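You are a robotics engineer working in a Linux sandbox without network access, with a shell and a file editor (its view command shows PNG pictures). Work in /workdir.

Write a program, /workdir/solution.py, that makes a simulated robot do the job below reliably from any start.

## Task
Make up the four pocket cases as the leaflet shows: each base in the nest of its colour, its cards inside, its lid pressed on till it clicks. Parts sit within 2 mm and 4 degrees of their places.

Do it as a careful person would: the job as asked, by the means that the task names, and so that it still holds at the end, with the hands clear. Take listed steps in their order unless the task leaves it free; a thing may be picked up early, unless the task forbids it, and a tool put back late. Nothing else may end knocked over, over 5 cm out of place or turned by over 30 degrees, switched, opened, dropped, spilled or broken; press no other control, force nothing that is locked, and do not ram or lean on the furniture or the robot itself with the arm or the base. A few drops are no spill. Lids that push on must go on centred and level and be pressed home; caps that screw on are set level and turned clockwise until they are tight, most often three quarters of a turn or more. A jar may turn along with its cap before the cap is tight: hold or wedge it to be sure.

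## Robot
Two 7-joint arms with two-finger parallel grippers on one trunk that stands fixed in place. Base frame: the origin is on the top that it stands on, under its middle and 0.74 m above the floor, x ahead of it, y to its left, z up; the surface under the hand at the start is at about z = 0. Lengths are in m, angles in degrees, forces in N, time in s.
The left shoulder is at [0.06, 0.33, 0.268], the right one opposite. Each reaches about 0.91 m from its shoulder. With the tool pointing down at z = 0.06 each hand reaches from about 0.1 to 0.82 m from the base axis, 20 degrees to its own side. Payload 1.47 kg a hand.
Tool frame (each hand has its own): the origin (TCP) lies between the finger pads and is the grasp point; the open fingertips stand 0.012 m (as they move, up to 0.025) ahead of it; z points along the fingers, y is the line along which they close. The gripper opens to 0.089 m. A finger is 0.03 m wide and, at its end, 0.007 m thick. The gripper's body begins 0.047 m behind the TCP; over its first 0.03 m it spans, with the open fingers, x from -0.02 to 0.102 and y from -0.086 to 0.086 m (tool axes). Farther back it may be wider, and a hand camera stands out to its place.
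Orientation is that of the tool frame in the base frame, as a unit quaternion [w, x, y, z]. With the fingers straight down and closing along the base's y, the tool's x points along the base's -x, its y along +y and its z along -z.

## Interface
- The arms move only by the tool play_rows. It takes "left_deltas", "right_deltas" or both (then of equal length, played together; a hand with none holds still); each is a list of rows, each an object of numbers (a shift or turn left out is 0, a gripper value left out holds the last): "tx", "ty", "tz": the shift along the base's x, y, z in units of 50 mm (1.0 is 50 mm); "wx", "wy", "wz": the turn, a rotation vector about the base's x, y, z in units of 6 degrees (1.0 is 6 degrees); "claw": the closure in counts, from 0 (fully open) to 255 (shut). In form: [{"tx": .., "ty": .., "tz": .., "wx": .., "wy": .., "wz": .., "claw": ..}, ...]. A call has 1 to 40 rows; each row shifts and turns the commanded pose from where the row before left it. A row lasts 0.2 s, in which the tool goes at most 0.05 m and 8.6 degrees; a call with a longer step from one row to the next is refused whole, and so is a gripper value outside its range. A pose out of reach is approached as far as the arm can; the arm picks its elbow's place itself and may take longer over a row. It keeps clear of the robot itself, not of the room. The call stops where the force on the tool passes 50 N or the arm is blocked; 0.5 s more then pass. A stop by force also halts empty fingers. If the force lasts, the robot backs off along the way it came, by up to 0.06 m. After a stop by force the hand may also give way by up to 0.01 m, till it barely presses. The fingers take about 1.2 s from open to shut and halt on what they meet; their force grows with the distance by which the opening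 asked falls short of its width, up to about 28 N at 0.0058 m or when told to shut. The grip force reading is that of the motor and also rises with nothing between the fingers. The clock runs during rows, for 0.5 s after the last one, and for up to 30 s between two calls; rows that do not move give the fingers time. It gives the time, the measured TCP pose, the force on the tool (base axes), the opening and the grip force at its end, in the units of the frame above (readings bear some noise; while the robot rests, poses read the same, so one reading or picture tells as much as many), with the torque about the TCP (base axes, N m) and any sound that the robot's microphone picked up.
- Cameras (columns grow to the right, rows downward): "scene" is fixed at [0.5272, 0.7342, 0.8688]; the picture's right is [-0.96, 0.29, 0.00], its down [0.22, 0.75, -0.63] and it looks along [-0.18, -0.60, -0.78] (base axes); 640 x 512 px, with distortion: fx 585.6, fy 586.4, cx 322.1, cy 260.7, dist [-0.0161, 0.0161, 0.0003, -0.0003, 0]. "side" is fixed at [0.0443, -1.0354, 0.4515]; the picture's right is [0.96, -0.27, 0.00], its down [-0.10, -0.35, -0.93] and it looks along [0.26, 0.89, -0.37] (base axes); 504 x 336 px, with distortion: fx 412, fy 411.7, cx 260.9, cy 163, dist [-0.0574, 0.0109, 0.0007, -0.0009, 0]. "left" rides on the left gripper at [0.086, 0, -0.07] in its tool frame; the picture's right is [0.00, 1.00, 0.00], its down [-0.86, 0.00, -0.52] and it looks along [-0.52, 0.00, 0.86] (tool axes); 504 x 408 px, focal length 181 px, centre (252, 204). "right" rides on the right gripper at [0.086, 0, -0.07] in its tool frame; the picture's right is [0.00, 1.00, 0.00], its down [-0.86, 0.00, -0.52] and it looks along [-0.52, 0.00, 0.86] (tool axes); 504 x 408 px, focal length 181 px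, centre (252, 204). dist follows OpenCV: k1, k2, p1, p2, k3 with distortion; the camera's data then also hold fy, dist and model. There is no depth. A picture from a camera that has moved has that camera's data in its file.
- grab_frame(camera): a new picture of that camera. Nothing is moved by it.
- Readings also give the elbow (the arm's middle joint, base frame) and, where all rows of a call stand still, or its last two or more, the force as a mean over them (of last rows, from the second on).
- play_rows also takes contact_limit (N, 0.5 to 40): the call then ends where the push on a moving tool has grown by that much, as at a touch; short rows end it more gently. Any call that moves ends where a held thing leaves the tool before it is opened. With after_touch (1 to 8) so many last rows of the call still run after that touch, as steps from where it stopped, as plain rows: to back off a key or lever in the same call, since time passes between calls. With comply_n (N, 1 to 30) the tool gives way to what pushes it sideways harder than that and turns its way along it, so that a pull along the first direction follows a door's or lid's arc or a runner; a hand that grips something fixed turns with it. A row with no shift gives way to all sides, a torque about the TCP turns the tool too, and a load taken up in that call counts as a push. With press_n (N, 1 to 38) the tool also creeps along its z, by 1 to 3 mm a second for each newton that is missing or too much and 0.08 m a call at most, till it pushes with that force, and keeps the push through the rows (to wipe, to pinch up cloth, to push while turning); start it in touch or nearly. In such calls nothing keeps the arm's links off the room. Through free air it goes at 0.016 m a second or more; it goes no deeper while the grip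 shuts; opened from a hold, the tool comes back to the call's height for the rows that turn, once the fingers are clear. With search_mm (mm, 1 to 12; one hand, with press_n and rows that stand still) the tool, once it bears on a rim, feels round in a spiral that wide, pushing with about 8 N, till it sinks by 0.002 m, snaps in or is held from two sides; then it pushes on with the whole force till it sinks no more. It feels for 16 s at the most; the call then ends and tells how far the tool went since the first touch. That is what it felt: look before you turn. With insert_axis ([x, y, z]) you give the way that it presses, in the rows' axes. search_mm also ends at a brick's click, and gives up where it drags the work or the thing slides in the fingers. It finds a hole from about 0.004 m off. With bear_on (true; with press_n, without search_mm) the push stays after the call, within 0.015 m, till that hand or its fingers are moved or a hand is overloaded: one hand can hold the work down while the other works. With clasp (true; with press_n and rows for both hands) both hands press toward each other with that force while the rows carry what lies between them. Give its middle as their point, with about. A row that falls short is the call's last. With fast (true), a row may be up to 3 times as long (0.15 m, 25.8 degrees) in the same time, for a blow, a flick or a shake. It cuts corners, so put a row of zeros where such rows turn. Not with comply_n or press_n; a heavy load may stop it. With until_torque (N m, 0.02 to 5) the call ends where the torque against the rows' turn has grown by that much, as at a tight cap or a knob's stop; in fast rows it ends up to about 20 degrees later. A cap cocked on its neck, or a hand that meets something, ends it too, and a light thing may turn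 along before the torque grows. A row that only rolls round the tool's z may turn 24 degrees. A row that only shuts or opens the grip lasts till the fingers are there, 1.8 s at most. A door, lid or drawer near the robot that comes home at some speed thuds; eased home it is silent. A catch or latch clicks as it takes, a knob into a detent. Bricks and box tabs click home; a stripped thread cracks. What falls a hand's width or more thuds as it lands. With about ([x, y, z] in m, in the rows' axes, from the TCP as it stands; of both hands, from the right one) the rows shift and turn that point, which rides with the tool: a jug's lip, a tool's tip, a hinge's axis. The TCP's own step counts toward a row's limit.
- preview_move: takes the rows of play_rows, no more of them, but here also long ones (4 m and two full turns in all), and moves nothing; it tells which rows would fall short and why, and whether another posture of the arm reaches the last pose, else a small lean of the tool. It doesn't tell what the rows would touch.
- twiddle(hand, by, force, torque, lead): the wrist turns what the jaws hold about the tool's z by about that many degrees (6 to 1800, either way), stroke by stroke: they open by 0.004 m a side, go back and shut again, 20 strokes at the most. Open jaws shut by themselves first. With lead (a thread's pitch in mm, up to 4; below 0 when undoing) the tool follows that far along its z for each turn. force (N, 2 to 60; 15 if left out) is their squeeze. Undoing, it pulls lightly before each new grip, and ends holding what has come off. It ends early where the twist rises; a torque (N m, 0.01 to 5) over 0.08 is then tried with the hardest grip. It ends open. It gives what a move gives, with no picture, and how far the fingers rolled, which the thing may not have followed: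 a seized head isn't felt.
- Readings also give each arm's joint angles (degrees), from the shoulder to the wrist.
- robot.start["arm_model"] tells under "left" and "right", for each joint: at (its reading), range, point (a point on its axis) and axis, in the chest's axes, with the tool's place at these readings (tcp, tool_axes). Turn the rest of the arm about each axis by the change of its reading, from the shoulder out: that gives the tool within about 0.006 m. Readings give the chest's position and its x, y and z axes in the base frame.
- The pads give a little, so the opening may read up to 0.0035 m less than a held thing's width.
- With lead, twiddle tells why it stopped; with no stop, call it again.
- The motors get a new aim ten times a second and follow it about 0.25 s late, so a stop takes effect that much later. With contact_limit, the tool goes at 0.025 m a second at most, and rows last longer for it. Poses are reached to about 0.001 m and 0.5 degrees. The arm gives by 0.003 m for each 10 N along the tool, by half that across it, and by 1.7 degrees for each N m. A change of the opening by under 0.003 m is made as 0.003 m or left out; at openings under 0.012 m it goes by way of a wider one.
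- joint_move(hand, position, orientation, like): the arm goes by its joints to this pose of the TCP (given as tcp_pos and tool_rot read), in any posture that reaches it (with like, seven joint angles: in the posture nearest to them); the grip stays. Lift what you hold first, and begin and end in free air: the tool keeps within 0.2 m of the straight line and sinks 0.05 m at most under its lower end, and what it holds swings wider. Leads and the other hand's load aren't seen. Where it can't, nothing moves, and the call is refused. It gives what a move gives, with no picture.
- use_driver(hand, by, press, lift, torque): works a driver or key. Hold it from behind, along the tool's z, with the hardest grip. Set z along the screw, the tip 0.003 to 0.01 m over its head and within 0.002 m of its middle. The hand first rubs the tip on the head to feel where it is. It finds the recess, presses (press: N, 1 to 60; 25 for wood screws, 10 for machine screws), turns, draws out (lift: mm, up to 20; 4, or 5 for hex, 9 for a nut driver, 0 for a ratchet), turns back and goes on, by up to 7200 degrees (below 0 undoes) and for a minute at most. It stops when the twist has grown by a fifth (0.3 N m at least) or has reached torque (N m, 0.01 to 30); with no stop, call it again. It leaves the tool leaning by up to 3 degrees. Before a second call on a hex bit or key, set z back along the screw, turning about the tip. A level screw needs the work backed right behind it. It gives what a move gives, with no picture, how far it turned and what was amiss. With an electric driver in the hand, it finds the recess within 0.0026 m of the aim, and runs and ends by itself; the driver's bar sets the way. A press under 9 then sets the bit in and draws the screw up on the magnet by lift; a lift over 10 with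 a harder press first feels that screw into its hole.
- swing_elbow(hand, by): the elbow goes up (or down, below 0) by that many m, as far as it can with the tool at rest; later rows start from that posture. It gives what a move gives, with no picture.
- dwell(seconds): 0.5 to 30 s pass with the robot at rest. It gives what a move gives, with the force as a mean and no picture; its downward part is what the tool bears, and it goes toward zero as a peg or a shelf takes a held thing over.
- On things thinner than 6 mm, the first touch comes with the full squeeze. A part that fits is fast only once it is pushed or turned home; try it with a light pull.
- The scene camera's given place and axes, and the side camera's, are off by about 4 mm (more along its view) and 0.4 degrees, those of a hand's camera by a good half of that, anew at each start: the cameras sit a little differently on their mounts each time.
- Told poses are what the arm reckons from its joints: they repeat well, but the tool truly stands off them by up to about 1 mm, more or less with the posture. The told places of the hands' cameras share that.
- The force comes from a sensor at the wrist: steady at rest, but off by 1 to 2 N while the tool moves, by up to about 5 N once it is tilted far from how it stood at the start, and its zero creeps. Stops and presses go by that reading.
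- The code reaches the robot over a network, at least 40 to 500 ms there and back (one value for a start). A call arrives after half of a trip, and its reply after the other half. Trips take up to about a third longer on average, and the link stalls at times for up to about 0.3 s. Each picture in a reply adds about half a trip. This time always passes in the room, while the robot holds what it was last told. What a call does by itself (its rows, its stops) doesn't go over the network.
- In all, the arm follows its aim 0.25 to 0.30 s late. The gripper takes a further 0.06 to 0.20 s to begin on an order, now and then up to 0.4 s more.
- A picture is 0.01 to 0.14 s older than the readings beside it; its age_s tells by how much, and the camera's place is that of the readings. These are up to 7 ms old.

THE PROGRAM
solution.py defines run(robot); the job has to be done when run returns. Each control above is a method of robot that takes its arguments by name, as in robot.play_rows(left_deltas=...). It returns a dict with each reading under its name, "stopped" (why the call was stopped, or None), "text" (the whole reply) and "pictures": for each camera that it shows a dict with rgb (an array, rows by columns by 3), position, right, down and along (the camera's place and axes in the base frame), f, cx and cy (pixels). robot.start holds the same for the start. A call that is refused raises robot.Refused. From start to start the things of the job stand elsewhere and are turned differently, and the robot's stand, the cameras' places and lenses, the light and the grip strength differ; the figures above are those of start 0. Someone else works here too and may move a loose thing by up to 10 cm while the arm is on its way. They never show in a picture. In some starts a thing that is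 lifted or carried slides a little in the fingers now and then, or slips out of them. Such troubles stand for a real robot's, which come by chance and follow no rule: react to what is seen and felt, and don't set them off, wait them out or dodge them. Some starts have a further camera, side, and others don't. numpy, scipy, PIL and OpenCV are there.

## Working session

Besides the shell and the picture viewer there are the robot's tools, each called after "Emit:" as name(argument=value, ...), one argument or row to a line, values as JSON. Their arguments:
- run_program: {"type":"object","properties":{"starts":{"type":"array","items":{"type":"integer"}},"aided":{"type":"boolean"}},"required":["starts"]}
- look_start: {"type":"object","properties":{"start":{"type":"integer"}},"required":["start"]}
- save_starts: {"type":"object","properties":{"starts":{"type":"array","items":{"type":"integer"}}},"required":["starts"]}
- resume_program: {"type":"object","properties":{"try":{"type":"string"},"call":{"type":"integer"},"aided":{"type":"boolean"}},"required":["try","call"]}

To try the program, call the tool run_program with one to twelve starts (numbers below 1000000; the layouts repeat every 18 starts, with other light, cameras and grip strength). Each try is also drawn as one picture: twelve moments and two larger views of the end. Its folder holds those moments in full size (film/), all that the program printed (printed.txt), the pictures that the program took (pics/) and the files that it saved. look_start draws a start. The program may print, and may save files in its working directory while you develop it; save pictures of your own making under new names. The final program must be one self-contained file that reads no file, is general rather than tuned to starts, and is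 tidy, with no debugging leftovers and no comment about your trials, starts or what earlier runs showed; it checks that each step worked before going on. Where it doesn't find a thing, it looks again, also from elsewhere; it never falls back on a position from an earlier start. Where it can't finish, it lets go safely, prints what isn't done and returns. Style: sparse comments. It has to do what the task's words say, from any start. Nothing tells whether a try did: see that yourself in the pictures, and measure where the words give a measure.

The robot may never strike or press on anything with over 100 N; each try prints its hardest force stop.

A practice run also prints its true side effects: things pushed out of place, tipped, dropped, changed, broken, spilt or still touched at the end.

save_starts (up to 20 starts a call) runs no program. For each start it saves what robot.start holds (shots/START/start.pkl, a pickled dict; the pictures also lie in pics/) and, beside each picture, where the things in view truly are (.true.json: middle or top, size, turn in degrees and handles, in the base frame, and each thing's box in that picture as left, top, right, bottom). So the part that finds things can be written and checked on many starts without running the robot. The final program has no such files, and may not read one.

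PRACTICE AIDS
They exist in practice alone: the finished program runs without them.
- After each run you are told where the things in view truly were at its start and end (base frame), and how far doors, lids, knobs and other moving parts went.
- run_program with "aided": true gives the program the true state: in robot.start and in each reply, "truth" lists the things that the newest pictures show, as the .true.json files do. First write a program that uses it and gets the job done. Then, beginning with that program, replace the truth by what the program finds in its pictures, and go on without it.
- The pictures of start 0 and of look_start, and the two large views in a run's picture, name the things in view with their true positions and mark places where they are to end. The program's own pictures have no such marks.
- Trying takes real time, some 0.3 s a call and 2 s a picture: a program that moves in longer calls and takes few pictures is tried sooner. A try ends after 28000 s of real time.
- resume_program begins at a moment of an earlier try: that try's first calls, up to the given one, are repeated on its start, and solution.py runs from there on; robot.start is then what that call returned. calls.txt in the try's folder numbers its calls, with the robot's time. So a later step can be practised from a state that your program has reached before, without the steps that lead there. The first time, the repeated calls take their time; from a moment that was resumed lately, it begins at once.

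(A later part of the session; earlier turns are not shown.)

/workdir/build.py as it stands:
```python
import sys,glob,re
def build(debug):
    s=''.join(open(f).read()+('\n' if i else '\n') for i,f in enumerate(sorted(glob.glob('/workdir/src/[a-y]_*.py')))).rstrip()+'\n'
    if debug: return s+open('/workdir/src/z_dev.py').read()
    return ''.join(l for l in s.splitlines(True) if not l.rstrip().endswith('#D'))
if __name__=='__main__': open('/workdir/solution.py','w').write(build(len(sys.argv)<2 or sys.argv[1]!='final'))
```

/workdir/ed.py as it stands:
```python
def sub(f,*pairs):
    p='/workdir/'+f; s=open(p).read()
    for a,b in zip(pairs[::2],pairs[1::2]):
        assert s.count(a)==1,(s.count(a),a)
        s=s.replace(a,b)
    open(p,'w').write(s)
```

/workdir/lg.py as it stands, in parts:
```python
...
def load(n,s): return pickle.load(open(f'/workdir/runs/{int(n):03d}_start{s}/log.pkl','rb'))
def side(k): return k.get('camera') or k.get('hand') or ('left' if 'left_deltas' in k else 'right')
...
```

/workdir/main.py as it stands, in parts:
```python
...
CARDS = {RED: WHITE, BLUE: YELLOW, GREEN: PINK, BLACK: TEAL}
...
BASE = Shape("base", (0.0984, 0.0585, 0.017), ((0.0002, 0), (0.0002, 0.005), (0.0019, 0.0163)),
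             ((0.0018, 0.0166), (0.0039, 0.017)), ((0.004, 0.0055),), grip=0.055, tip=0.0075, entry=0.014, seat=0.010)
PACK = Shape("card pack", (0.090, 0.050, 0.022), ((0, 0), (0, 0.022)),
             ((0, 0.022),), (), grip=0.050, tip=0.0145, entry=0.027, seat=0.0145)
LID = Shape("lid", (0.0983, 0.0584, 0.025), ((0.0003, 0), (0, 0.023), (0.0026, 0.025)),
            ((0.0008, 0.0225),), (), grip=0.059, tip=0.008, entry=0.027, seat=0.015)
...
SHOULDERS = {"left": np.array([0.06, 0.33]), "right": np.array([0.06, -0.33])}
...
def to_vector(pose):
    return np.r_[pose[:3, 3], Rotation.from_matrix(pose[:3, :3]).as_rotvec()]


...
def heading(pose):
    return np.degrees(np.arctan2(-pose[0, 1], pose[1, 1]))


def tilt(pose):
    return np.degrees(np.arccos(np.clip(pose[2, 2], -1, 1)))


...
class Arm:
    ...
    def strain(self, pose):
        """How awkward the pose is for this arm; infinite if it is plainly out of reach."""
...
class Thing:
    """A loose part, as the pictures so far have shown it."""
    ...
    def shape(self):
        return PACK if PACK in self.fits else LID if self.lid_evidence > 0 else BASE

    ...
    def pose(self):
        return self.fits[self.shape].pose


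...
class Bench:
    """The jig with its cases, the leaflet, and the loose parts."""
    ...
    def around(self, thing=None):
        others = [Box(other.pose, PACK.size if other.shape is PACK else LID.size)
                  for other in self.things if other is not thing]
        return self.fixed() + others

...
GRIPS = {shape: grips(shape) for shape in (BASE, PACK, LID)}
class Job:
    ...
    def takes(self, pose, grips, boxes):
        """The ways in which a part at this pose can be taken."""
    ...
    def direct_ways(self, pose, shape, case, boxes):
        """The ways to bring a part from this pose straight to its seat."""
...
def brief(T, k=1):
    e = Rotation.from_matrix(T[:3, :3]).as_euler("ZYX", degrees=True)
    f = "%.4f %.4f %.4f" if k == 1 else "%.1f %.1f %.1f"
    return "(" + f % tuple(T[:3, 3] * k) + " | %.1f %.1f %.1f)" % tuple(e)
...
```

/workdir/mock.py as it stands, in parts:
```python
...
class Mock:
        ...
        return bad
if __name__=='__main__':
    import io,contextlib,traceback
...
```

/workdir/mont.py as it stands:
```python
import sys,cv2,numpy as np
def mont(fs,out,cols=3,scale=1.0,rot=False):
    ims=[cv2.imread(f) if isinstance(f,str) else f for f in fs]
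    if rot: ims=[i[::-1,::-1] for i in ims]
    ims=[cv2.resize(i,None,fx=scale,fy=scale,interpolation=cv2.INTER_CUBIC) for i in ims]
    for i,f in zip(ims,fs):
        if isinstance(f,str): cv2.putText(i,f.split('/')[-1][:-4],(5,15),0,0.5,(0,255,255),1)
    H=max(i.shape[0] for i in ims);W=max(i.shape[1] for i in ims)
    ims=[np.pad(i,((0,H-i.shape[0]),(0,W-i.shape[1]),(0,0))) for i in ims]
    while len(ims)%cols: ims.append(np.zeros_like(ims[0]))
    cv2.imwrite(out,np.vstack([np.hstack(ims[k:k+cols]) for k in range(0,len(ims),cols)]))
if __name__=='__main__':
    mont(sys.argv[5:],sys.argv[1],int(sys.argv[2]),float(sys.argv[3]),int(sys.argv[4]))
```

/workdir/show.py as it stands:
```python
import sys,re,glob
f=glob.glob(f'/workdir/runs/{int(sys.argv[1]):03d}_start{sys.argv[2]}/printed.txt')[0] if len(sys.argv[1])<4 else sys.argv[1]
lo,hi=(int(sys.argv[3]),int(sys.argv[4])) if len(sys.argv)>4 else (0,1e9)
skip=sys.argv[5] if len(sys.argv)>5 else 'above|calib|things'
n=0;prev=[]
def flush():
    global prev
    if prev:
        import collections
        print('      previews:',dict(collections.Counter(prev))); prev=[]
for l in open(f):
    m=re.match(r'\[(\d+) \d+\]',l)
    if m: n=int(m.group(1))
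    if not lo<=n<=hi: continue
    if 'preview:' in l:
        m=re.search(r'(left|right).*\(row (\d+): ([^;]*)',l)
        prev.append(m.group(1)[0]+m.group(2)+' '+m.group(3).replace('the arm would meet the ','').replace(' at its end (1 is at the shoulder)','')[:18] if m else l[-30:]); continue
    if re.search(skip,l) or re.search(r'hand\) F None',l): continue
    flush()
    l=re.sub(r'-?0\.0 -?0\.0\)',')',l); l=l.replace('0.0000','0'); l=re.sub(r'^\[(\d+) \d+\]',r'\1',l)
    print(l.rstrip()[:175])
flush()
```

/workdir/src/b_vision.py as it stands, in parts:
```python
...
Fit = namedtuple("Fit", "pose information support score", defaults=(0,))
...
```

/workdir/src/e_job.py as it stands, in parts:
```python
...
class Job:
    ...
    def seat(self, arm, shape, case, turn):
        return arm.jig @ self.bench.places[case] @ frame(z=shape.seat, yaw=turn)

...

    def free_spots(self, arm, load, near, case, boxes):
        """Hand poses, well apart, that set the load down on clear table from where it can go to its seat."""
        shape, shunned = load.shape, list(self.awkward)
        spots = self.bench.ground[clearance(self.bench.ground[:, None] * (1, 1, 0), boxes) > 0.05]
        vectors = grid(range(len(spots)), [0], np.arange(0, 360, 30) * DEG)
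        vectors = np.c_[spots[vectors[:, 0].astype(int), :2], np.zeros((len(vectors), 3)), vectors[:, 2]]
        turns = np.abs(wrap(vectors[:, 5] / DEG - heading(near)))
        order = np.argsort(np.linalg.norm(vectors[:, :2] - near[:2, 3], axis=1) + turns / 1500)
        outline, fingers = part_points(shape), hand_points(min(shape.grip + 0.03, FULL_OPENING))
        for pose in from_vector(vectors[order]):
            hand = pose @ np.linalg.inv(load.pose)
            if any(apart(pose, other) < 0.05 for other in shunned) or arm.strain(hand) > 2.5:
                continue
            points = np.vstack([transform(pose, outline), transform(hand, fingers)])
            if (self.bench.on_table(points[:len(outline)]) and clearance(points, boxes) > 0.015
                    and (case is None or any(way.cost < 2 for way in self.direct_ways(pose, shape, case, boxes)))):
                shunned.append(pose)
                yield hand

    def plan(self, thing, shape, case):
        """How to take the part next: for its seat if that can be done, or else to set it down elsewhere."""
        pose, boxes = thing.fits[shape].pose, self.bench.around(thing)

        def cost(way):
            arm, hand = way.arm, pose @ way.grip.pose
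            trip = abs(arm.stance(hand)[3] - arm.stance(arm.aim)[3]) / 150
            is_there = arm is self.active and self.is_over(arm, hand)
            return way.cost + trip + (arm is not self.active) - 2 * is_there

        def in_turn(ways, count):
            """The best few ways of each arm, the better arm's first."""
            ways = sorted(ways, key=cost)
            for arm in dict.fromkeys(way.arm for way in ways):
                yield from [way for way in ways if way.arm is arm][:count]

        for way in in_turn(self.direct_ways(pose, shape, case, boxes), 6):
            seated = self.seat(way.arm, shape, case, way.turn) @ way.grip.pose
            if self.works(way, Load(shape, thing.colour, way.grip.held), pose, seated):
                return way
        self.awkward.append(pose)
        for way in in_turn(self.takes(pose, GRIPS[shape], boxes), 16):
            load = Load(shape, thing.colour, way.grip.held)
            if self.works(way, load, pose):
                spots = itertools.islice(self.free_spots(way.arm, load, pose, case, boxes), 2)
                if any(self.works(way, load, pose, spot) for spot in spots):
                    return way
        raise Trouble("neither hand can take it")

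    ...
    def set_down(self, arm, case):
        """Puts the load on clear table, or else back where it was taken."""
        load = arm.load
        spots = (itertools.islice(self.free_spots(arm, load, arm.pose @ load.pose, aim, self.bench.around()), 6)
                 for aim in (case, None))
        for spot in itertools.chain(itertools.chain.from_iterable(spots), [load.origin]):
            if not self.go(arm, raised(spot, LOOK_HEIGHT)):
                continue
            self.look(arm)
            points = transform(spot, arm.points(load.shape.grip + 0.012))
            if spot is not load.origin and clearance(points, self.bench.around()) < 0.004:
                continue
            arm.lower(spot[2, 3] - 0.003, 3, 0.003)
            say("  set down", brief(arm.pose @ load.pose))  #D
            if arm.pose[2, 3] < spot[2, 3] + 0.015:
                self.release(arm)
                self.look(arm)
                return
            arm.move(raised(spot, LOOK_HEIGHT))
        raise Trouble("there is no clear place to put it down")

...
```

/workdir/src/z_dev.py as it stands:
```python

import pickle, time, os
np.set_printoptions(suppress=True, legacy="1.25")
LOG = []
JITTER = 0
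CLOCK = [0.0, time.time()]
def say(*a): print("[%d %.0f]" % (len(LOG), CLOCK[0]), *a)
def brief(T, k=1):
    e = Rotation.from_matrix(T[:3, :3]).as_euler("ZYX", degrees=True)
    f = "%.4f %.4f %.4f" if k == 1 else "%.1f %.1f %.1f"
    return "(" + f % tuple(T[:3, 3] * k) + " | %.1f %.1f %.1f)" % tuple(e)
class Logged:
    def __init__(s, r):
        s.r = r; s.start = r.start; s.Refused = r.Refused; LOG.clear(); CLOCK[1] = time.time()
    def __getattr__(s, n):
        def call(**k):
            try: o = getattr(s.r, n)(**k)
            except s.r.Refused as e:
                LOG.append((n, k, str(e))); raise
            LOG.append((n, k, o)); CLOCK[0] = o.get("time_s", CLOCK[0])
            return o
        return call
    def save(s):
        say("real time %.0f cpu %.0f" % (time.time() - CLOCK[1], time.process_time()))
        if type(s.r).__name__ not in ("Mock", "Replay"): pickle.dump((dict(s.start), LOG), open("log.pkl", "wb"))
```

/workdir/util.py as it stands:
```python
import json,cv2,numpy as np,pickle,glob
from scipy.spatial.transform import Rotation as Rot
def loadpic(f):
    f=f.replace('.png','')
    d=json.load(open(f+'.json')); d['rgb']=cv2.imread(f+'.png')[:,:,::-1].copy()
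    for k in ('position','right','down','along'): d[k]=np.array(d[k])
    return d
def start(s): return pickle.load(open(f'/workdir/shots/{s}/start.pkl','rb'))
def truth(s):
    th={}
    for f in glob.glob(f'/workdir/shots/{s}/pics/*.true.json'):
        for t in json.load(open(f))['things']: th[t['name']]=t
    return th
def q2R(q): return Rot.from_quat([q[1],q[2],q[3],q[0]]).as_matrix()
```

```bash
cd /workdir; cat > tp.py <<'E'
from dev import *
from mock import Mock
import collections
def world(n):
    m=Mock(n); j=Job(m); j.bench=Bench(m.w['jig'],m.w['leaf']); j.active=j.arms[0]
    for a in j.arms: a.jig=m.w['jig']
    for p in m.parts:
        t=Thing(p['c']); f=Fit(p['T'],None,1,1); t.fits={PACK:f} if p['shape'] is PACK else {BASE:f,LID:f}; t.lid_evidence=1 if p['shape'] is LID else -1; t.weight=2; t.name=p['name']; j.bench.things.append(t); j.bench.table_marks.append(p['T'][:2,3])
    return m,j
if __name__=='__main__':
  for n in range(18):
    m,j=world(n)
    for t in sorted(j.bench.things,key=lambda t:(BASE,PACK,LID).index(t.shape)):
        case=t.colour if t.shape is not PACK else next(k for k,v in CARDS.items() if v==t.colour)
        boxes=j.bench.around(t); D=list(j.direct_ways(t.pose,t.shape,case,boxes))
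        if not D or min(w.cost for w in D)>3:
            T=sorted(j.takes(t.pose,GRIPS[t.shape],boxes),key=lambda w:w.cost)
            print(n,t.name[:5],t.shape.name[:4],brief(t.pose)[:15],'%.0f'%heading(t.pose),'r %.3f'%min(np.linalg.norm(t.pose[:2,3]-s) for s in SHOULDERS.values()),'direct',[(w.arm.side[0],round(w.cost,1)) for w in sorted(D,key=lambda w:w.cost)[:1]],dict(collections.Counter(w.arm.side[0] for w in T)),[(w.arm.side[0],round(w.cost,1),(to_vector(w.grip.pose)[0]*1000).round(),round(tilt(w.grip.pose))) for w in T[:1]])
        j.bench.things.remove(t)
E
OMP_NUM_THREADS=1 python3 tp.py
```

```text
0 blue  base (0.0860 0.1920  103 r 0.140 direct [('r', 7.8)] {'l': 33, 'r': 126} [('l', 5.0, -6.0, 15)]
0 pink  card (0.2310 -0.3610 -152 r 0.174 direct [('r', 4.5)] {'r': 149, 'l': 52} [('r', 4.1, -6.0, 15)]
1 blue  base (0.1440 0.2090  -48 r 0.147 direct [('r', 4.9)] {'r': 170, 'l': 53} [('r', 4.5, 0.0, 0)]
1 pink  card (0.1310 -0.1940 -56 r 0.153 direct [('l', 4.4)] {'l': 245, 'r': 132} [('l', 4.3, 0.0, 0)]
1 red p lid (0.2020 -0.4180 -134 r 0.167 direct [] {'r': 199, 'l': 40} [('r', 5.6, -5.0, 15)]
1 green lid (0.1320 0.4580  126 r 0.147 direct [] {'l': 134, 'r': 3} [('l', 5.9, 5.0, 15)]
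2 blue  base (0.2150 0.2290  178 r 0.185 direct [('l', 3.1)] {'l': 140, 'r': 271} [('l', 3.0, 0.0, 0)]
2 red p lid (0.2200 -0.4270 64 r 0.187 direct [('r', 3.1)] {'r': 323, 'l': 58} [('r', 2.9, 0.0, 0)]
2 green lid (0.1090 0.4480  -148 r 0.128 direct [] {'l': 75} [('l', 5.9, -5.0, 15)]
3 yello card (0.0670 -0.2040 -173 r 0.126 direct [] {'l': 106, 'r': 60} [('l', 8.4, -11.0, 30)]
3 teal  card (0.1760 0.4120  100 r 0.142 direct [] {'l': 124, 'r': 19} [('l', 6.1, 6.0, 15)]
5 red p lid (0.1220 -0.4500 -139 r 0.135 direct [] {'r': 98, 'l': 1} [('r', 7.9, 10.0, 30)]
6 blue  base (0.1340 0.1580  176 r 0.187 direct [('l', 3.0)] {'l': 265, 'r': 349} [('l', 2.9, 0.0, 0)]
6 green lid (0.2390 0.3760  -108 r 0.185 direct [('l', 3.1)] {'l': 238, 'r': 108} [('l', 3.0, 0.0, 0)]
7 red p base (0.1360 -0.0090 -65 r 0.330 direct [] {'r': 104, 'l': 70} [('r', 4.0, 17.0, 15)]
7 teal  card (0.1180 0.4410  -10 r 0.125 direct [] {'l': 73} [('l', 8.0, 11.0, 30)]
7 red p lid (0.0600 -0.1400 -146 r 0.190 direct [('l', 3.2)] {'l': 296, 'r': 184} [('l', 2.8, 0.0, 0)]
8 blue  base (0.2150 0.3400  131 r 0.155 direct [('r', 7.8)] {'l': 137, 'r': 178} [('l', 5.2, -6.0, 15)]
8 pink  card (0.1630 -0.1980 -8 r 0.167 direct [('l', 4.0)] {'l': 329, 'r': 184} [('l', 3.7, 0.0, 0)]
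8 teal  card (0.0190 0.4590  89 r 0.135 direct [] {'l': 56} [('l', 5.3, 6.0, 15)]
8 red p lid (0.2270 -0.3380 -43 r 0.167 direct [('l', 6.9)] {'r': 142, 'l': 88} [('r', 4.4, 5.0, 15)]
9 red p base (0.1930 -0.2070 159 r 0.181 direct [('l', 3.2)] {'l': 331, 'r': 235} [('l', 3.2, 0.0, 0)]
9 teal  card (0.2180 0.2880  -21 r 0.163 direct [('r', 6.1)] {'l': 62, 'r': 196} [('l', 4.1, 6.0, 15)]
10 pink  card (0.1990 -0.4430 126 r 0.179 direct [('r', 4.0)] {'r': 98, 'l': 1} [('r', 3.2, 0.0, 0)]
10 green lid (0.1200 0.1730  19 r 0.168 direct [('r', 3.8)] {'r': 340, 'l': 201} [('r', 3.7, 0.0, 0)]
11 red p base (0.1120 -0.0090 -86 r 0.325 direct [] {'l': 4, 'r': 11} [('l', 17.4, 27.0, 15)]
11 blue  base (0.1870 0.2480  -99 r 0.151 direct [('r', 5.4)] {'r': 197, 'l': 145} [('r', 5.1, 0.0, 0)]
11 pink  card (0.0360 -0.2040 147 r 0.128 direct [('l', 6.1)] {'l': 151, 'r': 77} [('l', 5.3, 0.0, 0)]
11 teal  card (0.1880 0.3720  -24 r 0.135 direct [] {'l': 96, 'r': 46} [('l', 5.7, 6.0, 15)]
11 red p lid (0.2050 -0.3670 114 r 0.150 direct [] {'r': 127, 'l': 29} [('r', 5.4, -5.0, 15)]
12 teal  card (0.1980 0.4730  -96 r 0.199 direct [('l', 3.3)] {'l': 194, 'r': 32} [('l', 2.5, 0.0, 0)]
12 red p lid (0.1040 -0.1930 -82 r 0.144 direct [('l', 5.3)] {'r': 63, 'l': 136} [('r', 5.1, -5.0, 15)]
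13 yello card (0.7690 -0.2630 -132 r 0.712 direct [] {'r': 126} [('r', 5.6, 6.0, 15)]
13 blue  lid (0.1630 0.1940  89 r 0.171 direct [('r', 3.7)] {'r': 194, 'l': 147} [('r', 3.6, 0.0, 0)]
13 black lid (0.7240 -0.4660 130 r 0.678 direct [('r', 3.3)] {'r': 192} [('r', 2.9, 0.0, 0)]
14 red p base (0.2000 -0.3240 63 r 0.140 direct [('l', 8.0)] {'r': 111, 'l': 172} [('r', 6.0, 6.0, 15)]
14 pink  card (0.1450 -0.4630 -66 r 0.158 direct [] {'r': 62} [('r', 4.3, 6.0, 15)]
14 teal  card (0.0950 0.0350  -84 r 0.297 direct [] {'r': 6, 'l': 4} [('r', 14.1, -28.0, 15)]
14 green lid (0.2250 0.2370  72 r 0.189 direct [('l', 3.0)] {'l': 316, 'r': 216} [('l', 2.8, 0.0, 0)]
15 red p base (0.0960 -0.2170 12 r 0.119 direct [] {'l': 119, 'r': 76} [('l', 6.8, 6.0, 15)]
15 black base (0.2320 -0.2450 -79 r 0.192 direct [('r', 3.0)] {'r': 310, 'l': 220} [('r', 2.7, 0.0, 0)]
15 teal  card (0.1930 0.2400  12 r 0.161 direct [('r', 4.7)] {'r': 237, 'l': 143} [('r', 4.6, 0.0, 0)]
15 green lid (0.1870 0.3830  121 r 0.138 direct [] {'l': 102, 'r': 82} [('l', 8.2, -10.0, 30)]
16 blue  base (0.2390 0.3060  163 r 0.181 direct [('l', 3.4)] {'l': 60, 'r': 148} [('l', 3.2, 0.0, 0)]
16 red p lid (0.1540 -0.2000 -58 r 0.160 direct [('l', 4.0)] {'l': 260, 'r': 154} [('l', 4.0, 0.0, 0)]
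17 blue  base (0.0990 -0.1810 -137 r 0.154 direct [] {'l': 216, 'r': 107} [('l', 4.2, 0.0, 0)]
17 yello card (0.3080 -0.5770 127 r 0.350 direct [] {'r': 220} [('r', 0.0, 0.0, 0)]
17 pink  card (0.1030 -0.4690 -44 r 0.145 direct [] {'r': 82} [('r', 5.0, 6.0, 15)]
17 teal  card (0.1260 0.0310  -125 r 0.306 direct [('l', 3.2)] {'l': 119, 'r': 89} [('l', 0.0, 0.0, 0)]
17 blue  lid (0.4220 0.2430  109 r 0.372 direct [('r', 3.2)] {'l': 350, 'r': 194} [('l', 0.0, 0.0, 0)]
```

```bash
cd /workdir; python3 - <<'E'
from ed import sub
sub('src/e_job.py','''    def free_spots(self, arm, load, near, case, boxes):
        """Hand poses, well apart, that set the load down on clear table from where it can go to its seat."""''',
'''    def free_spots(self, arm, load, near, boxes, case=None, limit=np.inf):
        """Hand poses, well apart, that set the load down on clear table, from where it can go to its case."""''',
'''arm.strain(hand) > 2.5:''','''arm.strain(hand) > min(limit, 3):''',
'''any(way.cost < 2 for way''','''any(way.cost < limit for way''',
'''self.free_spots(way.arm, load, pose, case, boxes), 2)''','''self.free_spots(way.arm, load, pose, boxes), 2)''',
'''        spots = (itertools.islice(self.free_spots(arm, load, arm.pose @ load.pose, aim, self.bench.around()), 6)
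                 for aim in (case, None))
''','''        spots = (itertools.islice(self.free_spots(arm, load, arm.pose @ load.pose, self.bench.around(), *aim), 4)
                 for aim in ((case, 1.5), (case, 3), (case, 6), ()))
''')
E
OMP_NUM_THREADS=1 python3 mock.py 17 13; grep -E "plan|set down" /tmp/mock17.txt | cut -c1-170 | head -30
```

```text
layout 17 bad [] hits 0 calls 276 est 435s robot 324s cpu 28s looks 2 relocs 3
layout 13 bad [] hits 0 calls 239 est 376s robot 268s cpu 20s looks 3 relocs 1
[29 40] plan left (0.0995 -0.1804 0.0001 | -136.5 -0.0 0.0) grip (0.0 0.0 29.3 | 0.0 0.0 0.0) 0.075 turn None ev -2.4 w 1.7 [-85.58   0.51 309.1 ]
[33 47] plan left (0.0991 -0.1810 0.0001 | -136.9 -0.0 0.0) grip (0.0 0.0 29.3 | 0.0 0.0 0.0) 0.075 turn None ev -10.0 w 4.5 [-85.63   0.51 308.77]
[43 57]   set down (0.1500 -0.1200 0.0003 | -150.0 -0.0 0.0)
[48 65] plan right (0.1502 -0.1199 0.0001 | 30.0 0.0 0.0) grip (0.0 0.0 29.3 | 180.0 0.0 0.0) 0.075 turn 0 ev -8.8 w 4.6 [ 66.77   0.23 143.27]
[62 81] plan right (0.2247 -0.4357 0.0001 | -90.8 -0.0 0.0) grip (0.0 0.0 29.3 | 180.0 0.0 0.0) 0.075 turn 0 ev -3.0 w 2.1 [-32.68   0.2  121.92]
[76 96] plan right (0.4107 -0.4742 0.0003 | -1.9 0.0 -0.0) grip (0.0 0.0 29.3 | 180.0 0.0 0.0) 0.075 turn 0 ev -2.1 w 1.9 [-22.35   0.38 200.45]
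[90 108] plan right (0.3987 -0.0638 0.0001 | -46.0 -0.0 -0.0) grip (0.0 0.0 29.3 | 180.0 0.0 0.0) 0.075 turn 0 ev -6.4 w 2.1 [38.16  0.43 95.87]
[93 110] plan right (0.3852 -0.0490 0.0001 | -45.9 0.0 0.0) grip (11.0 0.0 29.3 | 180.0 0.0 0.0) 0.075 turn 0 ev -13.2 w 4.5 [39.37  0.43 94.73]
[108 121] plan right (0.1035 -0.4693 0.0001 | -43.9 0.0 -0.0) grip (5.8 -0.0 29.3 | 180.0 -15.0 0.0) 0.066 turn None ev 0.0 w 4.7 [-63.44   0.21 199.56]
[112 124] plan right (0.1032 -0.4690 0.0000 | -43.9 0.0 -0.0) grip (5.8 -0.0 29.3 | 180.0 -15.0 0.0) 0.066 turn None ev 0.0 w 5.4 [-63.48   0.21 199.6 ]
[122 134]   set down (0.1500 -0.5400 -0.0000 | -60.1 -0.0 -0.0)
[126 136] plan right (0.1501 -0.5400 0.0002 | -59.8 0.0 0.0) grip (0.0 0.0 37.1 | 180.0 0.0 0.0) 0.066 turn 0 ev 0.0 w 6.0 [-66.77   0.23 186.94]
[141 149] plan right (0.3078 -0.5766 0.0001 | 127.2 -0.0 -0.0) grip (0.0 0.0 37.1 | 0.0 0.0 0.0) 0.066 turn None ev 0.0 w 1.5 [-44.86   0.35 172.01]
[145 152] plan right (0.3081 -0.5770 0.0000 | 127.1 0.0 0.0) grip (0.0 0.0 37.1 | 0.0 0.0 0.0) 0.066 turn None ev 0.0 w 5.4 [-44.87   0.35 171.97]
[155 161]   set down (0.3601 -0.5701 -0.0000 | 89.9 0.0 -0.0)
[159 163] plan right (0.3600 -0.5700 0.0001 | 90.1 -0.0 -0.0) grip (0.0 0.0 37.1 | 180.0 0.0 0.0) 0.066 turn 0 ev 0.0 w 5.5 [-38.66   0.38 308.73]
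[174 184] plan left (0.1258 0.0307 0.0001 | -124.9 -0.0 -0.0) grip (0.0 0.0 37.1 | 0.0 0.0 0.0) 0.066 turn 0 ev 0.0 w 2.1 [-77.6    0.31 312.74]
[188 206] plan left (0.2673 0.2501 0.0001 | -13.0 -0.0 0.0) grip (0.0 0.0 37.1 | 180.0 0.0 0.0) 0.066 turn 0 ev 0.0 w 2.4 [-21.08   0.22 188.13]
[202 223] plan left (0.2526 0.1476 0.0003 | 1.1 0.0 -0.0) grip (0.0 0.0 29.0 | 180.0 0.0 0.0) 0.074 turn 0 ev 11.7 w 4.4 [-43.42   0.27 224.53]
[221 249] plan right (0.4210 0.2440 0.0001 | -70.8 -0.0 0.0) grip (0.0 0.0 29.0 | 0.0 0.0 0.0) 0.074 turn 180 ev 0.5 w 1.6 [ 57.83   0.68 231.41]
[239 278] plan right (0.2401 -0.7296 0.0001 | -105.9 -0.0 -0.0) grip (0.0 0.0 29.0 | 180.0 0.0 0.0) 0.074 turn 0 ev 3.4 w 1.6 [-65.74   0.44 139.87]
[257 299] plan right (0.4842 -0.5812 0.0003 | -155.8 0.0 0.0) grip (0.0 0.0 29.0 | 0.0 0.0 0.0) 0.074 turn 180 ev 33.7 w 3.9 [-30.63   0.49 234.8 ]
```

```bash
cd /workdir; python3 - <<'E'
from ed import sub
sub('src/z_dev.py','''def say(*a): print("[%d %.0f]" % (len(LOG), CLOCK[0]), *a)''','''import builtins
SAID = []
def say(*a):
    line = " ".join(map(str, ("[%d %.0f]" % (len(LOG), CLOCK[0]), *a))); SAID.append(line)
    if __name__ == "main": builtins.print(line)
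def print(*a):
    SAID.append(" ".join(map(str, a)))
    if "made up" not in SAID[-1]: builtins.print(SAID[-1][:150])''',
'''pickle.dump((dict(s.start), LOG), open("log.pkl", "wb"))''','''pickle.dump((dict(s.start), LOG), open("log.pkl", "wb")); open("say.txt", "w").write("\\n".join(SAID) + "\\n")''',
'JITTER = 0','JITTER = 0.0012')
sub('show.py','/printed.txt','/say.txt')
E
python3 build.py; python3 -m py_compile solution.py
```

```text
(no output)
```

Emit:
run_program(
  starts=[19,20,21,25,29,31,32,35],
  aided=true,
)

```text
start 19: the program ran to its end; ended at 3608 s after 2057 calls; force stops 0; side effects: none; picture: runs/013_start19/film.png
truly, at the start (base frame, m): red pocket case base middle [0.27, -0.186, 0.009], turned -88.0 degrees; white card pack middle [0.576, 0.298, 0.011], turned -142.0 degrees; blue pocket case base middle [0.144, 0.209, 0.009], turned -138.0 degrees; yellow card pack middle [0.398, -0.279, 0.011], turned -71.0 degrees; green pocket case base middle [0.437, 0.221, 0.009], turned -171.0 degrees; pink card pack middle [0.131, -0.194, 0.011], turned -146.0 degrees; black pocket case base middle [0.401, -0.13, 0.009], turned -101.0 degrees; teal card pack middle [0.312, 0.256, 0.011], turned -168.0 degrees; red pocket case lid middle [0.202, -0.418, 0.013], turned 136.0 degrees; blue pocket case lid middle [0.403, 0.417, 0.013], turned -161.0 degrees; green pocket case lid middle [0.132, 0.458, 0.013], turned 36.0 degrees; black pocket case lid middle [0.405, -0.444, 0.013], turned -43.0 degrees; leaflet middle [0.633, -0.04, 0.133], turned -86.0 degrees
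truly, at the end (base frame, m): red pocket case base middle [0.417, 0.102, 0.018], turned -90.0 degrees; white card pack middle [0.576, 0.298, 0.011], turned -142.0 degrees; blue pocket case base middle [0.144, 0.209, 0.009], turned -138.0 degrees; yellow card pack middle [0.398, -0.279, 0.011], turned -71.0 degrees; green pocket case base middle [0.293, 0.102, 0.018], turned 90.0 degrees; black pocket case base middle [0.293, -0.002, 0.018], turned -89.0 degrees; teal card pack middle [0.312, 0.256, 0.011], turned -168.0 degrees; red pocket case lid middle [0.202, -0.418, 0.013], turned 136.0 degrees; blue pocket case lid middle [0.403, 0.417, 0.013], turned -161.0 degrees; green pocket case lid middle [0.293, 0.102, 0.027], turned -90.0 degrees; black pocket case lid middle [0.405, -0.444, 0.013], turned -43.0 degrees
red base: the right arm didn't get there: it fell short
red base: it wasn't found
red base: it wasn't found
red base: it wasn't found
red base: it wasn't found
red base: it wasn't found
red base: it wasn't found
red base: it wasn't found
black base: the right arm didn't get there: it fell short
black base: it couldn't be approached
black base: it couldn't be approached
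black base: it couldn't be approached
black base: it couldn't be approached
black base: it couldn't be approached
black base: it couldn't be approached
black base: it couldn't be approached
blue base: the right arm didn't get there: it fell short
blue base: the right arm didn't get there: it fell short
blue base: the right arm didn't get there: it fell short
blue base: the right arm didn't get there: it fell short
blue base: the right arm didn't get there: it fell short
blue base: the right arm didn't get there: it fell short
blue base: the right arm didn't get there: it fell short
blue base: the right arm didn't get there: it fell short
The red case still lacks its base, card pack, lid.
The blue case still lacks its base, card pack, lid.
The black case still lacks its base, card pack, lid.

start 20: the program ran to its end; ended at 487 s after 418 calls; force stops 0; side effects: none; picture: runs/013_start20/film.png
truly, at the start (base frame, m): red pocket case base middle [0.114, -0.072, 0.009], turned -3.0 degrees; white card pack middle [0.372, 0.347, 0.011], turned -94.0 degrees; blue pocket case base middle [0.215, 0.229, 0.009], turned 88.0 degrees; yellow card pack middle [0.311, -0.297, 0.011], turned -111.0 degrees; green pocket case base middle [0.42, 0.225, 0.009], turned -122.0 degrees; pink card pack middle [0.215, -0.184, 0.011], turned 99.0 degrees; black pocket case base middle [0.407, -0.174, 0.009], turned -36.0 degrees; teal card pack middle [0.268, 0.352, 0.011], turned -159.0 degrees; red pocket case lid middle [0.22, -0.427, 0.013], turned -26.0 degrees; blue pocket case lid middle [0.346, 0.495, 0.013], turned 136.0 degrees; green pocket case lid middle [0.109, 0.448, 0.013], turned 122.0 degrees; black pocket case lid middle [0.374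, -0.469, 0.013], turned 103.0 degrees; leaflet middle [0.609, 0.06, 0.133], turned -90.0 degrees
truly, at the end (base frame, m): red pocket case base middle [0.367, 0.103, 0.018], turned -90.0 degrees; white card pack middle [0.367, 0.103, 0.025], turned -90.0 degrees; blue pocket case base middle [0.367, -0.002, 0.018], turned 90.0 degrees; yellow card pack middle [0.367, -0.003, 0.025], turned -90.0 degrees; green pocket case base middle [0.243, 0.102, 0.018], turned -90.0 degrees; pink card pack middle [0.242, 0.102, 0.026], turned -90.0 degrees; black pocket case base middle [0.243, -0.002, 0.018], turned 90.0 degrees; teal card pack middle [0.243, -0.002, 0.025], turned -90.0 degrees; red pocket case lid middle [0.367, 0.103, 0.027], turned 90.0 degrees; blue pocket case lid middle [0.367, -0.002, 0.027], turned 90.0 degrees; green pocket case lid middle [0.109, 0.448, 0.013], turned 122.0 degrees; black pocket case lid middle [0.243, -0.002, 0.027], turned -90.0 degrees
yellow card pack: it didn't go in
green lid: neither hand can take it
green lid: neither hand can take it
green lid: neither hand can take it
green lid: neither hand can take it
green lid: neither hand can take it
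green lid: neither hand can take it
green lid: neither hand can take it
green lid: neither hand can take it
The green case still lacks its lid.

start 21: the program ran to its end; ended at 3559 s after 2351 calls; force stops 0; side effects: none; picture: runs/013_start21/film.png
truly, at the start (base frame, m): red pocket case base middle [0.326, -0.176, 0.009], turned -88.0 degrees; white card pack middle [0.334, 0.583, 0.011], turned 10.0 degrees; blue pocket case base middle [0.274, 0.344, 0.009], turned 23.0 degrees; yellow card pack middle [0.067, -0.204, 0.011], turned 97.0 degrees; green pocket case base middle [0.429, 0.344, 0.009], turned -108.0 degrees; pink card pack middle [0.277, -0.282, 0.011], turned 165.0 degrees; black pocket case base middle [0.433, -0.055, 0.009], turned -80.0 degrees; teal card pack middle [0.175, 0.412, 0.011], turned 10.0 degrees; red pocket case lid middle [0.148, 0.058, 0.013], turned 22.0 degrees; blue pocket case lid middle [0.461, 0.637, 0.013], turned -107.0 degrees; green pocket case lid middle [0.194, 0.656, 0.013], turned 15.0 degrees; black pocket case lid middle [0.458, -0.196, 0.013], turned 118.0 degrees; leaflet middle [0.639, 0.071, 0.133], turned -92.0 degrees
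truly, at the end (base frame, m): red pocket case base middle [0.417, 0.202, 0.018], turned -89.0 degrees; white card pack middle [0.416, 0.202, 0.025], turned -89.0 degrees; blue pocket case base middle [0.417, 0.099, 0.018], turned -90.0 degrees; yellow card pack middle [0.067, -0.204, 0.011], turned 97.0 degrees; green pocket case base middle [0.293, 0.202, 0.018], turned -90.0 degrees; pink card pack middle [0.294, 0.202, 0.025], turned -90.0 degrees; black pocket case base middle [0.293, 0.099, 0.018], turned -90.0 degrees; teal card pack middle [0.293, 0.099, 0.025], turned -90.0 degrees; red pocket case lid middle [0.416, 0.202, 0.028], turned 91.0 degrees; blue pocket case lid middle [0.461, 0.637, 0.013], turned -107.0 degrees; green pocket case lid middle [0.293, 0.202, 0.027], turned -90.0 degrees; black pocket case lid middle [0.293, 0.099, 0.027], turned 90.0 degrees
blue base: the left arm didn't get there: it fell short
blue base: it wasn't found
blue base: it wasn't found
blue base: it wasn't found
blue base: neither hand can take it
blue base: neither hand can take it
blue base: neither hand can take it
blue base: neither hand can take it
white card pack: it didn't go in
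pink card pack: it didn't go in
red lid: the left arm didn't get there: it fell short
red lid: it wasn't found
red lid: it wasn't found
red lid: it wasn't found
red lid: it wasn't found
red lid: it wasn't found
red lid: it wasn't found
red lid: it wasn't found
The red case still lacks its lid.
The blue case still lacks its base, card pack, lid.

start 25: the program ran to its end; ended at 4223 s after 2902 calls; force stops 0; side effects: none; picture: runs/013_start25/film.png
truly, at the start (base frame, m): red pocket case base middle [0.136, -0.009, 0.009], turned -155.0 degrees; white card pack middle [0.484, 0.509, 0.011], turned -71.0 degrees; blue pocket case base middle [0.26, 0.392, 0.009], turned 150.0 degrees; yellow card pack middle [0.358, -0.048, 0.011], turned -135.0 degrees; green pocket case base middle [0.403, 0.415, 0.009], turned -97.0 degrees; pink card pack middle [0.253, -0.101, 0.011], turned -23.0 degrees; black pocket case base middle [0.371, -0.173, 0.009], turned 4.0 degrees; teal card pack middle [0.118, 0.441, 0.011], turned -100.0 degrees; red pocket case lid middle [0.06, -0.14, 0.013], turned 124.0 degrees; blue pocket case lid middle [0.266, 0.519, 0.013], turned -108.0 degrees; green pocket case lid middle [0.16, 0.66, 0.013], turned -90.0 degrees; black pocket case lid middle [0.097, 0.12, 0.013], turned 161.0 degrees; leaflet middle [0.589, 0.215, 0.133], turned -94.0 degrees
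truly, at the end (base frame, m): red pocket case base middle [0.368, 0.252, 0.018], turned -90.0 degrees; white card pack middle [0.368, 0.251, 0.025], turned -90.0 degrees; blue pocket case base middle [0.367, 0.148, 0.018], turned 90.0 degrees; yellow card pack middle [0.358, -0.048, 0.011], turned -135.0 degrees; green pocket case base middle [0.243, 0.252, 0.018], turned -90.0 degrees; black pocket case base middle [0.243, 0.148, 0.018], turned 90.0 degrees; teal card pack middle [0.118, 0.441, 0.011], turned -100.0 degrees; red pocket case lid middle [0.368, 0.252, 0.027], turned -90.0 degrees; blue pocket case lid middle [0.266, 0.519, 0.013], turned -108.0 degrees; green pocket case lid middle [0.243, 0.252, 0.027], turned 90.0 degrees; black pocket case lid middle [0.097, 0.12, 0.013], turned 161.0 degrees
black base: the right arm didn't get there: it fell short
black base: it couldn't be approached
black base: it couldn't be approached
black base: it couldn't be approached
black base: it couldn't be approached
black base: it couldn't be approached
black base: it couldn't be approached
black base: it couldn't be approached
blue base: the left arm didn't get there: it fell short
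blue base: it wasn't found
blue base: it wasn't found
blue base: it wasn't found
blue base: it wasn't found
blue base: it wasn't found
blue base: it wasn't found
blue base: it wasn't found
white card pack: it didn't go in
The blue case still lacks its base, card pack, lid.
The black case still lacks its base, card pack, lid.

start 29: the program ran to its end; ended at 2528 s after 1553 calls; force stops 0; side effects: none; picture: runs/013_start29/film.png
truly, at the start (base frame, m): red pocket case base middle [0.112, -0.009, 0.009], turned -176.0 degrees; white card pack middle [0.45, 0.399, 0.011], turned 75.0 degrees; blue pocket case base middle [0.187, 0.248, 0.009], turned 171.0 degrees; yellow card pack middle [0.319, -0.259, 0.011], turned -103.0 degrees; green pocket case base middle [0.36, 0.229, 0.009], turned 75.0 degrees; pink card pack middle [0.036, -0.204, 0.011], turned 57.0 degrees; black pocket case base middle [0.309, -0.156, 0.009], turned -180.0 degrees; teal card pack middle [0.188, 0.372, 0.011], turned -114.0 degrees; red pocket case lid middle [0.205, -0.367, 0.013], turned 25.0 degrees; blue pocket case lid middle [0.421, 0.537, 0.013], turned -22.0 degrees; green pocket case lid middle [0.234, 0.511, 0.013], turned -173.0 degrees; black pocket case lid middle [0.341, -0.424, 0.013], turned -6.0 degrees; leaflet middle [0.59, 0.071, 0.133], turned -86.0 degrees
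truly, at the end (base frame, m): red pocket case base middle [0.367, 0.103, 0.018], turned -90.0 degrees; white card pack middle [0.367, 0.103, 0.025], turned -90.0 degrees; blue pocket case base middle [0.367, -0.002, 0.018], turned -91.0 degrees; yellow card pack middle [0.319, -0.259, 0.011], turned -103.0 degrees; green pocket case base middle [0.243, 0.103, 0.018], turned 90.0 degrees; pink card pack middle [0.036, -0.204, 0.011], turned 57.0 degrees; black pocket case base middle [0.243, -0.002, 0.018], turned -90.0 degrees; teal card pack middle [0.188, 0.372, 0.011], turned -114.0 degrees; red pocket case lid middle [0.367, 0.103, 0.027], turned 90.0 degrees; blue pocket case lid middle [0.421, 0.537, 0.013], turned -22.0 degrees; green pocket case lid middle [0.234, 0.511, 0.013], turned -173.0 degrees; black pocket case lid middle [0.341, -0.424, 0.013], turned -6.0 degrees
black base: the right arm didn't get there: it fell short
black base: neither hand can take it
black base: neither hand can take it
black base: neither hand can take it
black base: neither hand can take it
black base: neither hand can take it
black base: neither hand can take it
black base: neither hand can take it
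blue base: the right arm didn't get there: it fell short
blue base: it wasn't found
blue base: it wasn't found
blue base: it wasn't found
blue base: it wasn't found
blue base: it wasn't found
blue base: it wasn't found
red base: the right arm didn't get there: it fell short
pink card pack: the left arm didn't get there: it fell short
pink card pack: the left arm didn't get there: it fell short
pink card pack: the left arm didn't get there: it fell short
pink card pack: the left arm didn't get there: it fell short
pink card pack: the left arm didn't get there: it fell short
pink card pack: the left arm didn't get there: it fell short
pink card pack: the left arm didn't get there: it fell short
pink card pack: the left arm didn't get there: it fell short
The blue case still lacks its base, card pack, lid.
The green case still lacks its card pack, lid.
The black case still lacks its base, card pack, lid.

start 31: the program ran to its end; ended at 3619 s after 2363 calls; force stops 0; side effects: none; picture: runs/013_start31/film.png
truly, at the start (base frame, m): red pocket case base middle [0.472, -0.391, 0.009], turned 121.0 degrees; white card pack middle [0.289, 0.125, 0.011], turned 112.0 degrees; blue pocket case base middle [0.191, -0.186, 0.009], turned 124.0 degrees; yellow card pack middle [0.769, -0.263, 0.011], turned 138.0 degrees; green pocket case base middle [0.327, 0.003, 0.009], turned 149.0 degrees; pink card pack middle [0.371, -0.501, 0.011], turned -134.0 degrees; black pocket case base middle [0.61, -0.333, 0.009], turned 61.0 degrees; teal card pack middle [0.18, 0.023, 0.011], turned -24.0 degrees; red pocket case lid middle [0.516, -0.55, 0.013], turned 163.0 degrees; blue pocket case lid middle [0.163, 0.194, 0.013], turned -1.0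 degrees; green pocket case lid middle [0.0, 0.125, 0.013], turned 131.0 degrees; black pocket case lid middle [0.724, -0.466, 0.013], turned 40.0 degrees; leaflet middle [0.616, 0.0, 0.133], turned -41.0 degrees
truly, at the end (base frame, m): red pocket case base middle [0.434, -0.128, 0.018], turned 135.0 degrees; white card pack middle [0.289, 0.125, 0.011], turned 112.0 degrees; blue pocket case base middle [0.509, -0.202, 0.018], turned 135.0 degrees; yellow card pack middle [0.509, -0.202, 0.025], turned -45.0 degrees; green pocket case base middle [0.347, -0.216, 0.018], turned 136.0 degrees; pink card pack middle [0.371, -0.501, 0.011], turned -134.0 degrees; black pocket case base middle [0.421, -0.289, 0.018], turned 135.0 degrees; teal card pack middle [0.421, -0.289, 0.025], turned -45.0 degrees; red pocket case lid middle [0.516, -0.55, 0.013], turned 163.0 degrees; blue pocket case lid middle [0.509, -0.202, 0.027], turned -45.0 degrees; green pocket case lid middle [0.0, 0.125, 0.013], turned 131.0 degrees; black pocket case lid middle [0.421, -0.289, 0.027], turned 135.0 degrees; leaflet middle [0.616, 0.0, 0.133], turned -41.0 degrees
blue base: the right arm didn't get there: it fell short
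blue base: the right arm didn't get there: it fell short
red base: the right arm didn't get there: it fell short
red base: it wasn't found
red base: it wasn't found
red base: it wasn't found
red base: it wasn't found
red base: it wasn't found
red base: it wasn't found
red base: it wasn't found
green base: the left arm didn't get there: it fell short
green base: it wasn't found
green base: it wasn't found
green base: it wasn't found
green base: it wasn't found
green base: it wasn't found
green base: it wasn't found
green base: it wasn't found
blue lid: the fingers met something on the way down
The red case still lacks its base, card pack, lid.
The green case still lacks its base, card pack, lid.

start 32: the program ran to its end; ended at 2575 s after 1559 calls; force stops 0; side effects: none; picture: runs/013_start32/film.png
truly, at the start (base frame, m): red pocket case base middle [0.2, -0.324, 0.009], turned -27.0 degrees; white card pack middle [0.459, 0.192, 0.011], turned -53.0 degrees; blue pocket case base middle [0.258, 0.064, 0.009], turned 97.0 degrees; yellow card pack middle [0.48, -0.436, 0.011], turned -22.0 degrees; green pocket case base middle [0.392, 0.071, 0.009], turned 112.0 degrees; pink card pack middle [0.145, -0.463, 0.011], turned -156.0 degrees; black pocket case base middle [0.326, -0.374, 0.009], turned -145.0 degrees; teal card pack middle [0.095, 0.035, 0.011], turned -174.0 degrees; red pocket case lid middle [0.283, -0.54, 0.013], turned 135.0 degrees; blue pocket case lid middle [0.393, 0.34, 0.013], turned -41.0 degrees; green pocket case lid middle [0.225, 0.237, 0.013], turned -18.0 degrees; black pocket case lid middle [0.581, -0.544, 0.013], turned -98.0 degrees; leaflet middle [0.62, -0.136, 0.133], turned -100.0 degrees
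truly, at the end (base frame, m): red pocket case base middle [0.417, -0.098, 0.018], turned -90.0 degrees; white card pack middle [0.418, -0.098, 0.025], turned -90.0 degrees; blue pocket case base middle [0.417, -0.201, 0.018], turned 90.0 degrees; yellow card pack middle [0.417, -0.201, 0.025], turned -90.0 degrees; green pocket case base middle [0.293, -0.098, 0.018], turned 89.0 degrees; pink card pack middle [0.293, -0.098, 0.026], turned -91.0 degrees; black pocket case base middle [0.293, -0.202, 0.018], turned -90.0 degrees; red pocket case lid middle [0.418, -0.098, 0.028], turned -90.0 degrees; blue pocket case lid middle [0.417, -0.201, 0.027], turned -90.0 degrees; green pocket case lid middle [0.225, 0.237, 0.013], turned -18.0 degrees; black pocket case lid middle [0.293, -0.202, 0.027], turned -90.0 degrees
pink card pack: the right arm didn't get there: it fell short
pink card pack: it wasn't found
pink card pack: it wasn't found
pink card pack: it wasn't found
pink card pack: it wasn't found
pink card pack: it wasn't found
pink card pack: it wasn't found
white card pack: the left arm didn't get there: it fell short
The red case has its lid on, but no click was heard.
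The green case still lacks its card pack, lid.

start 35: the program ran to its end; ended at 605 s after 345 calls; force stops 0; side effects: none; picture: runs/013_start35/film.png
truly, at the start (base frame, m): red pocket case base middle [0.224, -0.436, 0.009], turned 179.0 degrees; white card pack middle [0.268, 0.25, 0.011], turned -103.0 degrees; blue pocket case base middle [0.099, -0.181, 0.009], turned 133.0 degrees; yellow card pack middle [0.308, -0.577, 0.011], turned 37.0 degrees; green pocket case base middle [0.385, -0.049, 0.009], turned -136.0 degrees; pink card pack middle [0.103, -0.469, 0.011], turned -134.0 degrees; black pocket case base middle [0.41, -0.475, 0.009], turned -92.0 degrees; teal card pack middle [0.126, 0.031, 0.011], turned 145.0 degrees; red pocket case lid middle [0.239, -0.73, 0.013], turned -16.0 degrees; blue pocket case lid middle [0.422, 0.243, 0.013], turned 19.0 degrees; green pocket case lid middle [0.252, 0.147, 0.013], turned -89.0 degrees; black pocket case lid middle [0.485, -0.582, 0.013], turned 114.0 degrees; leaflet middle [0.627, -0.139, 0.133], turned -97.0 degrees
truly, at the end (base frame, m): red pocket case base middle [0.417, -0.198, 0.018], turned -90.0 degrees; white card pack middle [0.417, -0.197, 0.025], turned -90.0 degrees; blue pocket case base middle [0.417, -0.302, 0.018], turned -90.0 degrees; yellow card pack middle [0.417, -0.301, 0.025], turned -90.0 degrees; green pocket case base middle [0.293, -0.198, 0.018], turned -90.0 degrees; black pocket case base middle [0.293, -0.302, 0.018], turned -90.0 degrees; teal card pack middle [0.294, -0.301, 0.025], turned -90.0 degrees; red pocket case lid middle [0.417, -0.198, 0.027], turned 90.0 degrees; blue pocket case lid middle [0.417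, -0.302, 0.027], turned -90.0 degrees; green pocket case lid middle [0.293, -0.198, 0.027], turned -90.0 degrees; black pocket case lid middle [0.293, -0.302, 0.027], turned 89.0 degrees; green card pocket middle [0.248, 1.078, 0.025], turned -10.0 degrees
black base: it didn't go in
red lid: the right arm didn't get there: stopped in row 7 (right hand): the held thing left the tool; the commanded pose is now the measured one
```

```bash
cd /workdir; grep -m1 -B9 "fell short" runs/013_start19/say.txt | cut -c1-560; echo; grep -h "search:" runs/013_start*/say.txt | sed -E 's/^\[[0-9]+ [0-9]+\] +search: //; s/[0-9.]+/#/g' | cut -c1-200 | sort | uniq -c | sort -rn | head
```

```text
left_mean force: [0.0, -0.23, -0.18]
left_moment: [0.03, -0.02, 0.0]
left_opening: 0.0888
left_grasp_force: 0.0
left_joint angles: [-76.2, -3.3, -1.7, 134.4, -0.5, 49.0, 113.5]
left_elbow: [0.0669, 0.365, 0.564]
right_tcp_pos: [0.4169, 0.1028, 0.037]
right_tool_rot: [0.003, 1.0, -0.004,
[47 101]   felt (1.3 -0.1 -2.6 | -0.3 -0.3 0.5)
red base: the right arm didn't get there: it fell short

     50 time_s: #
```

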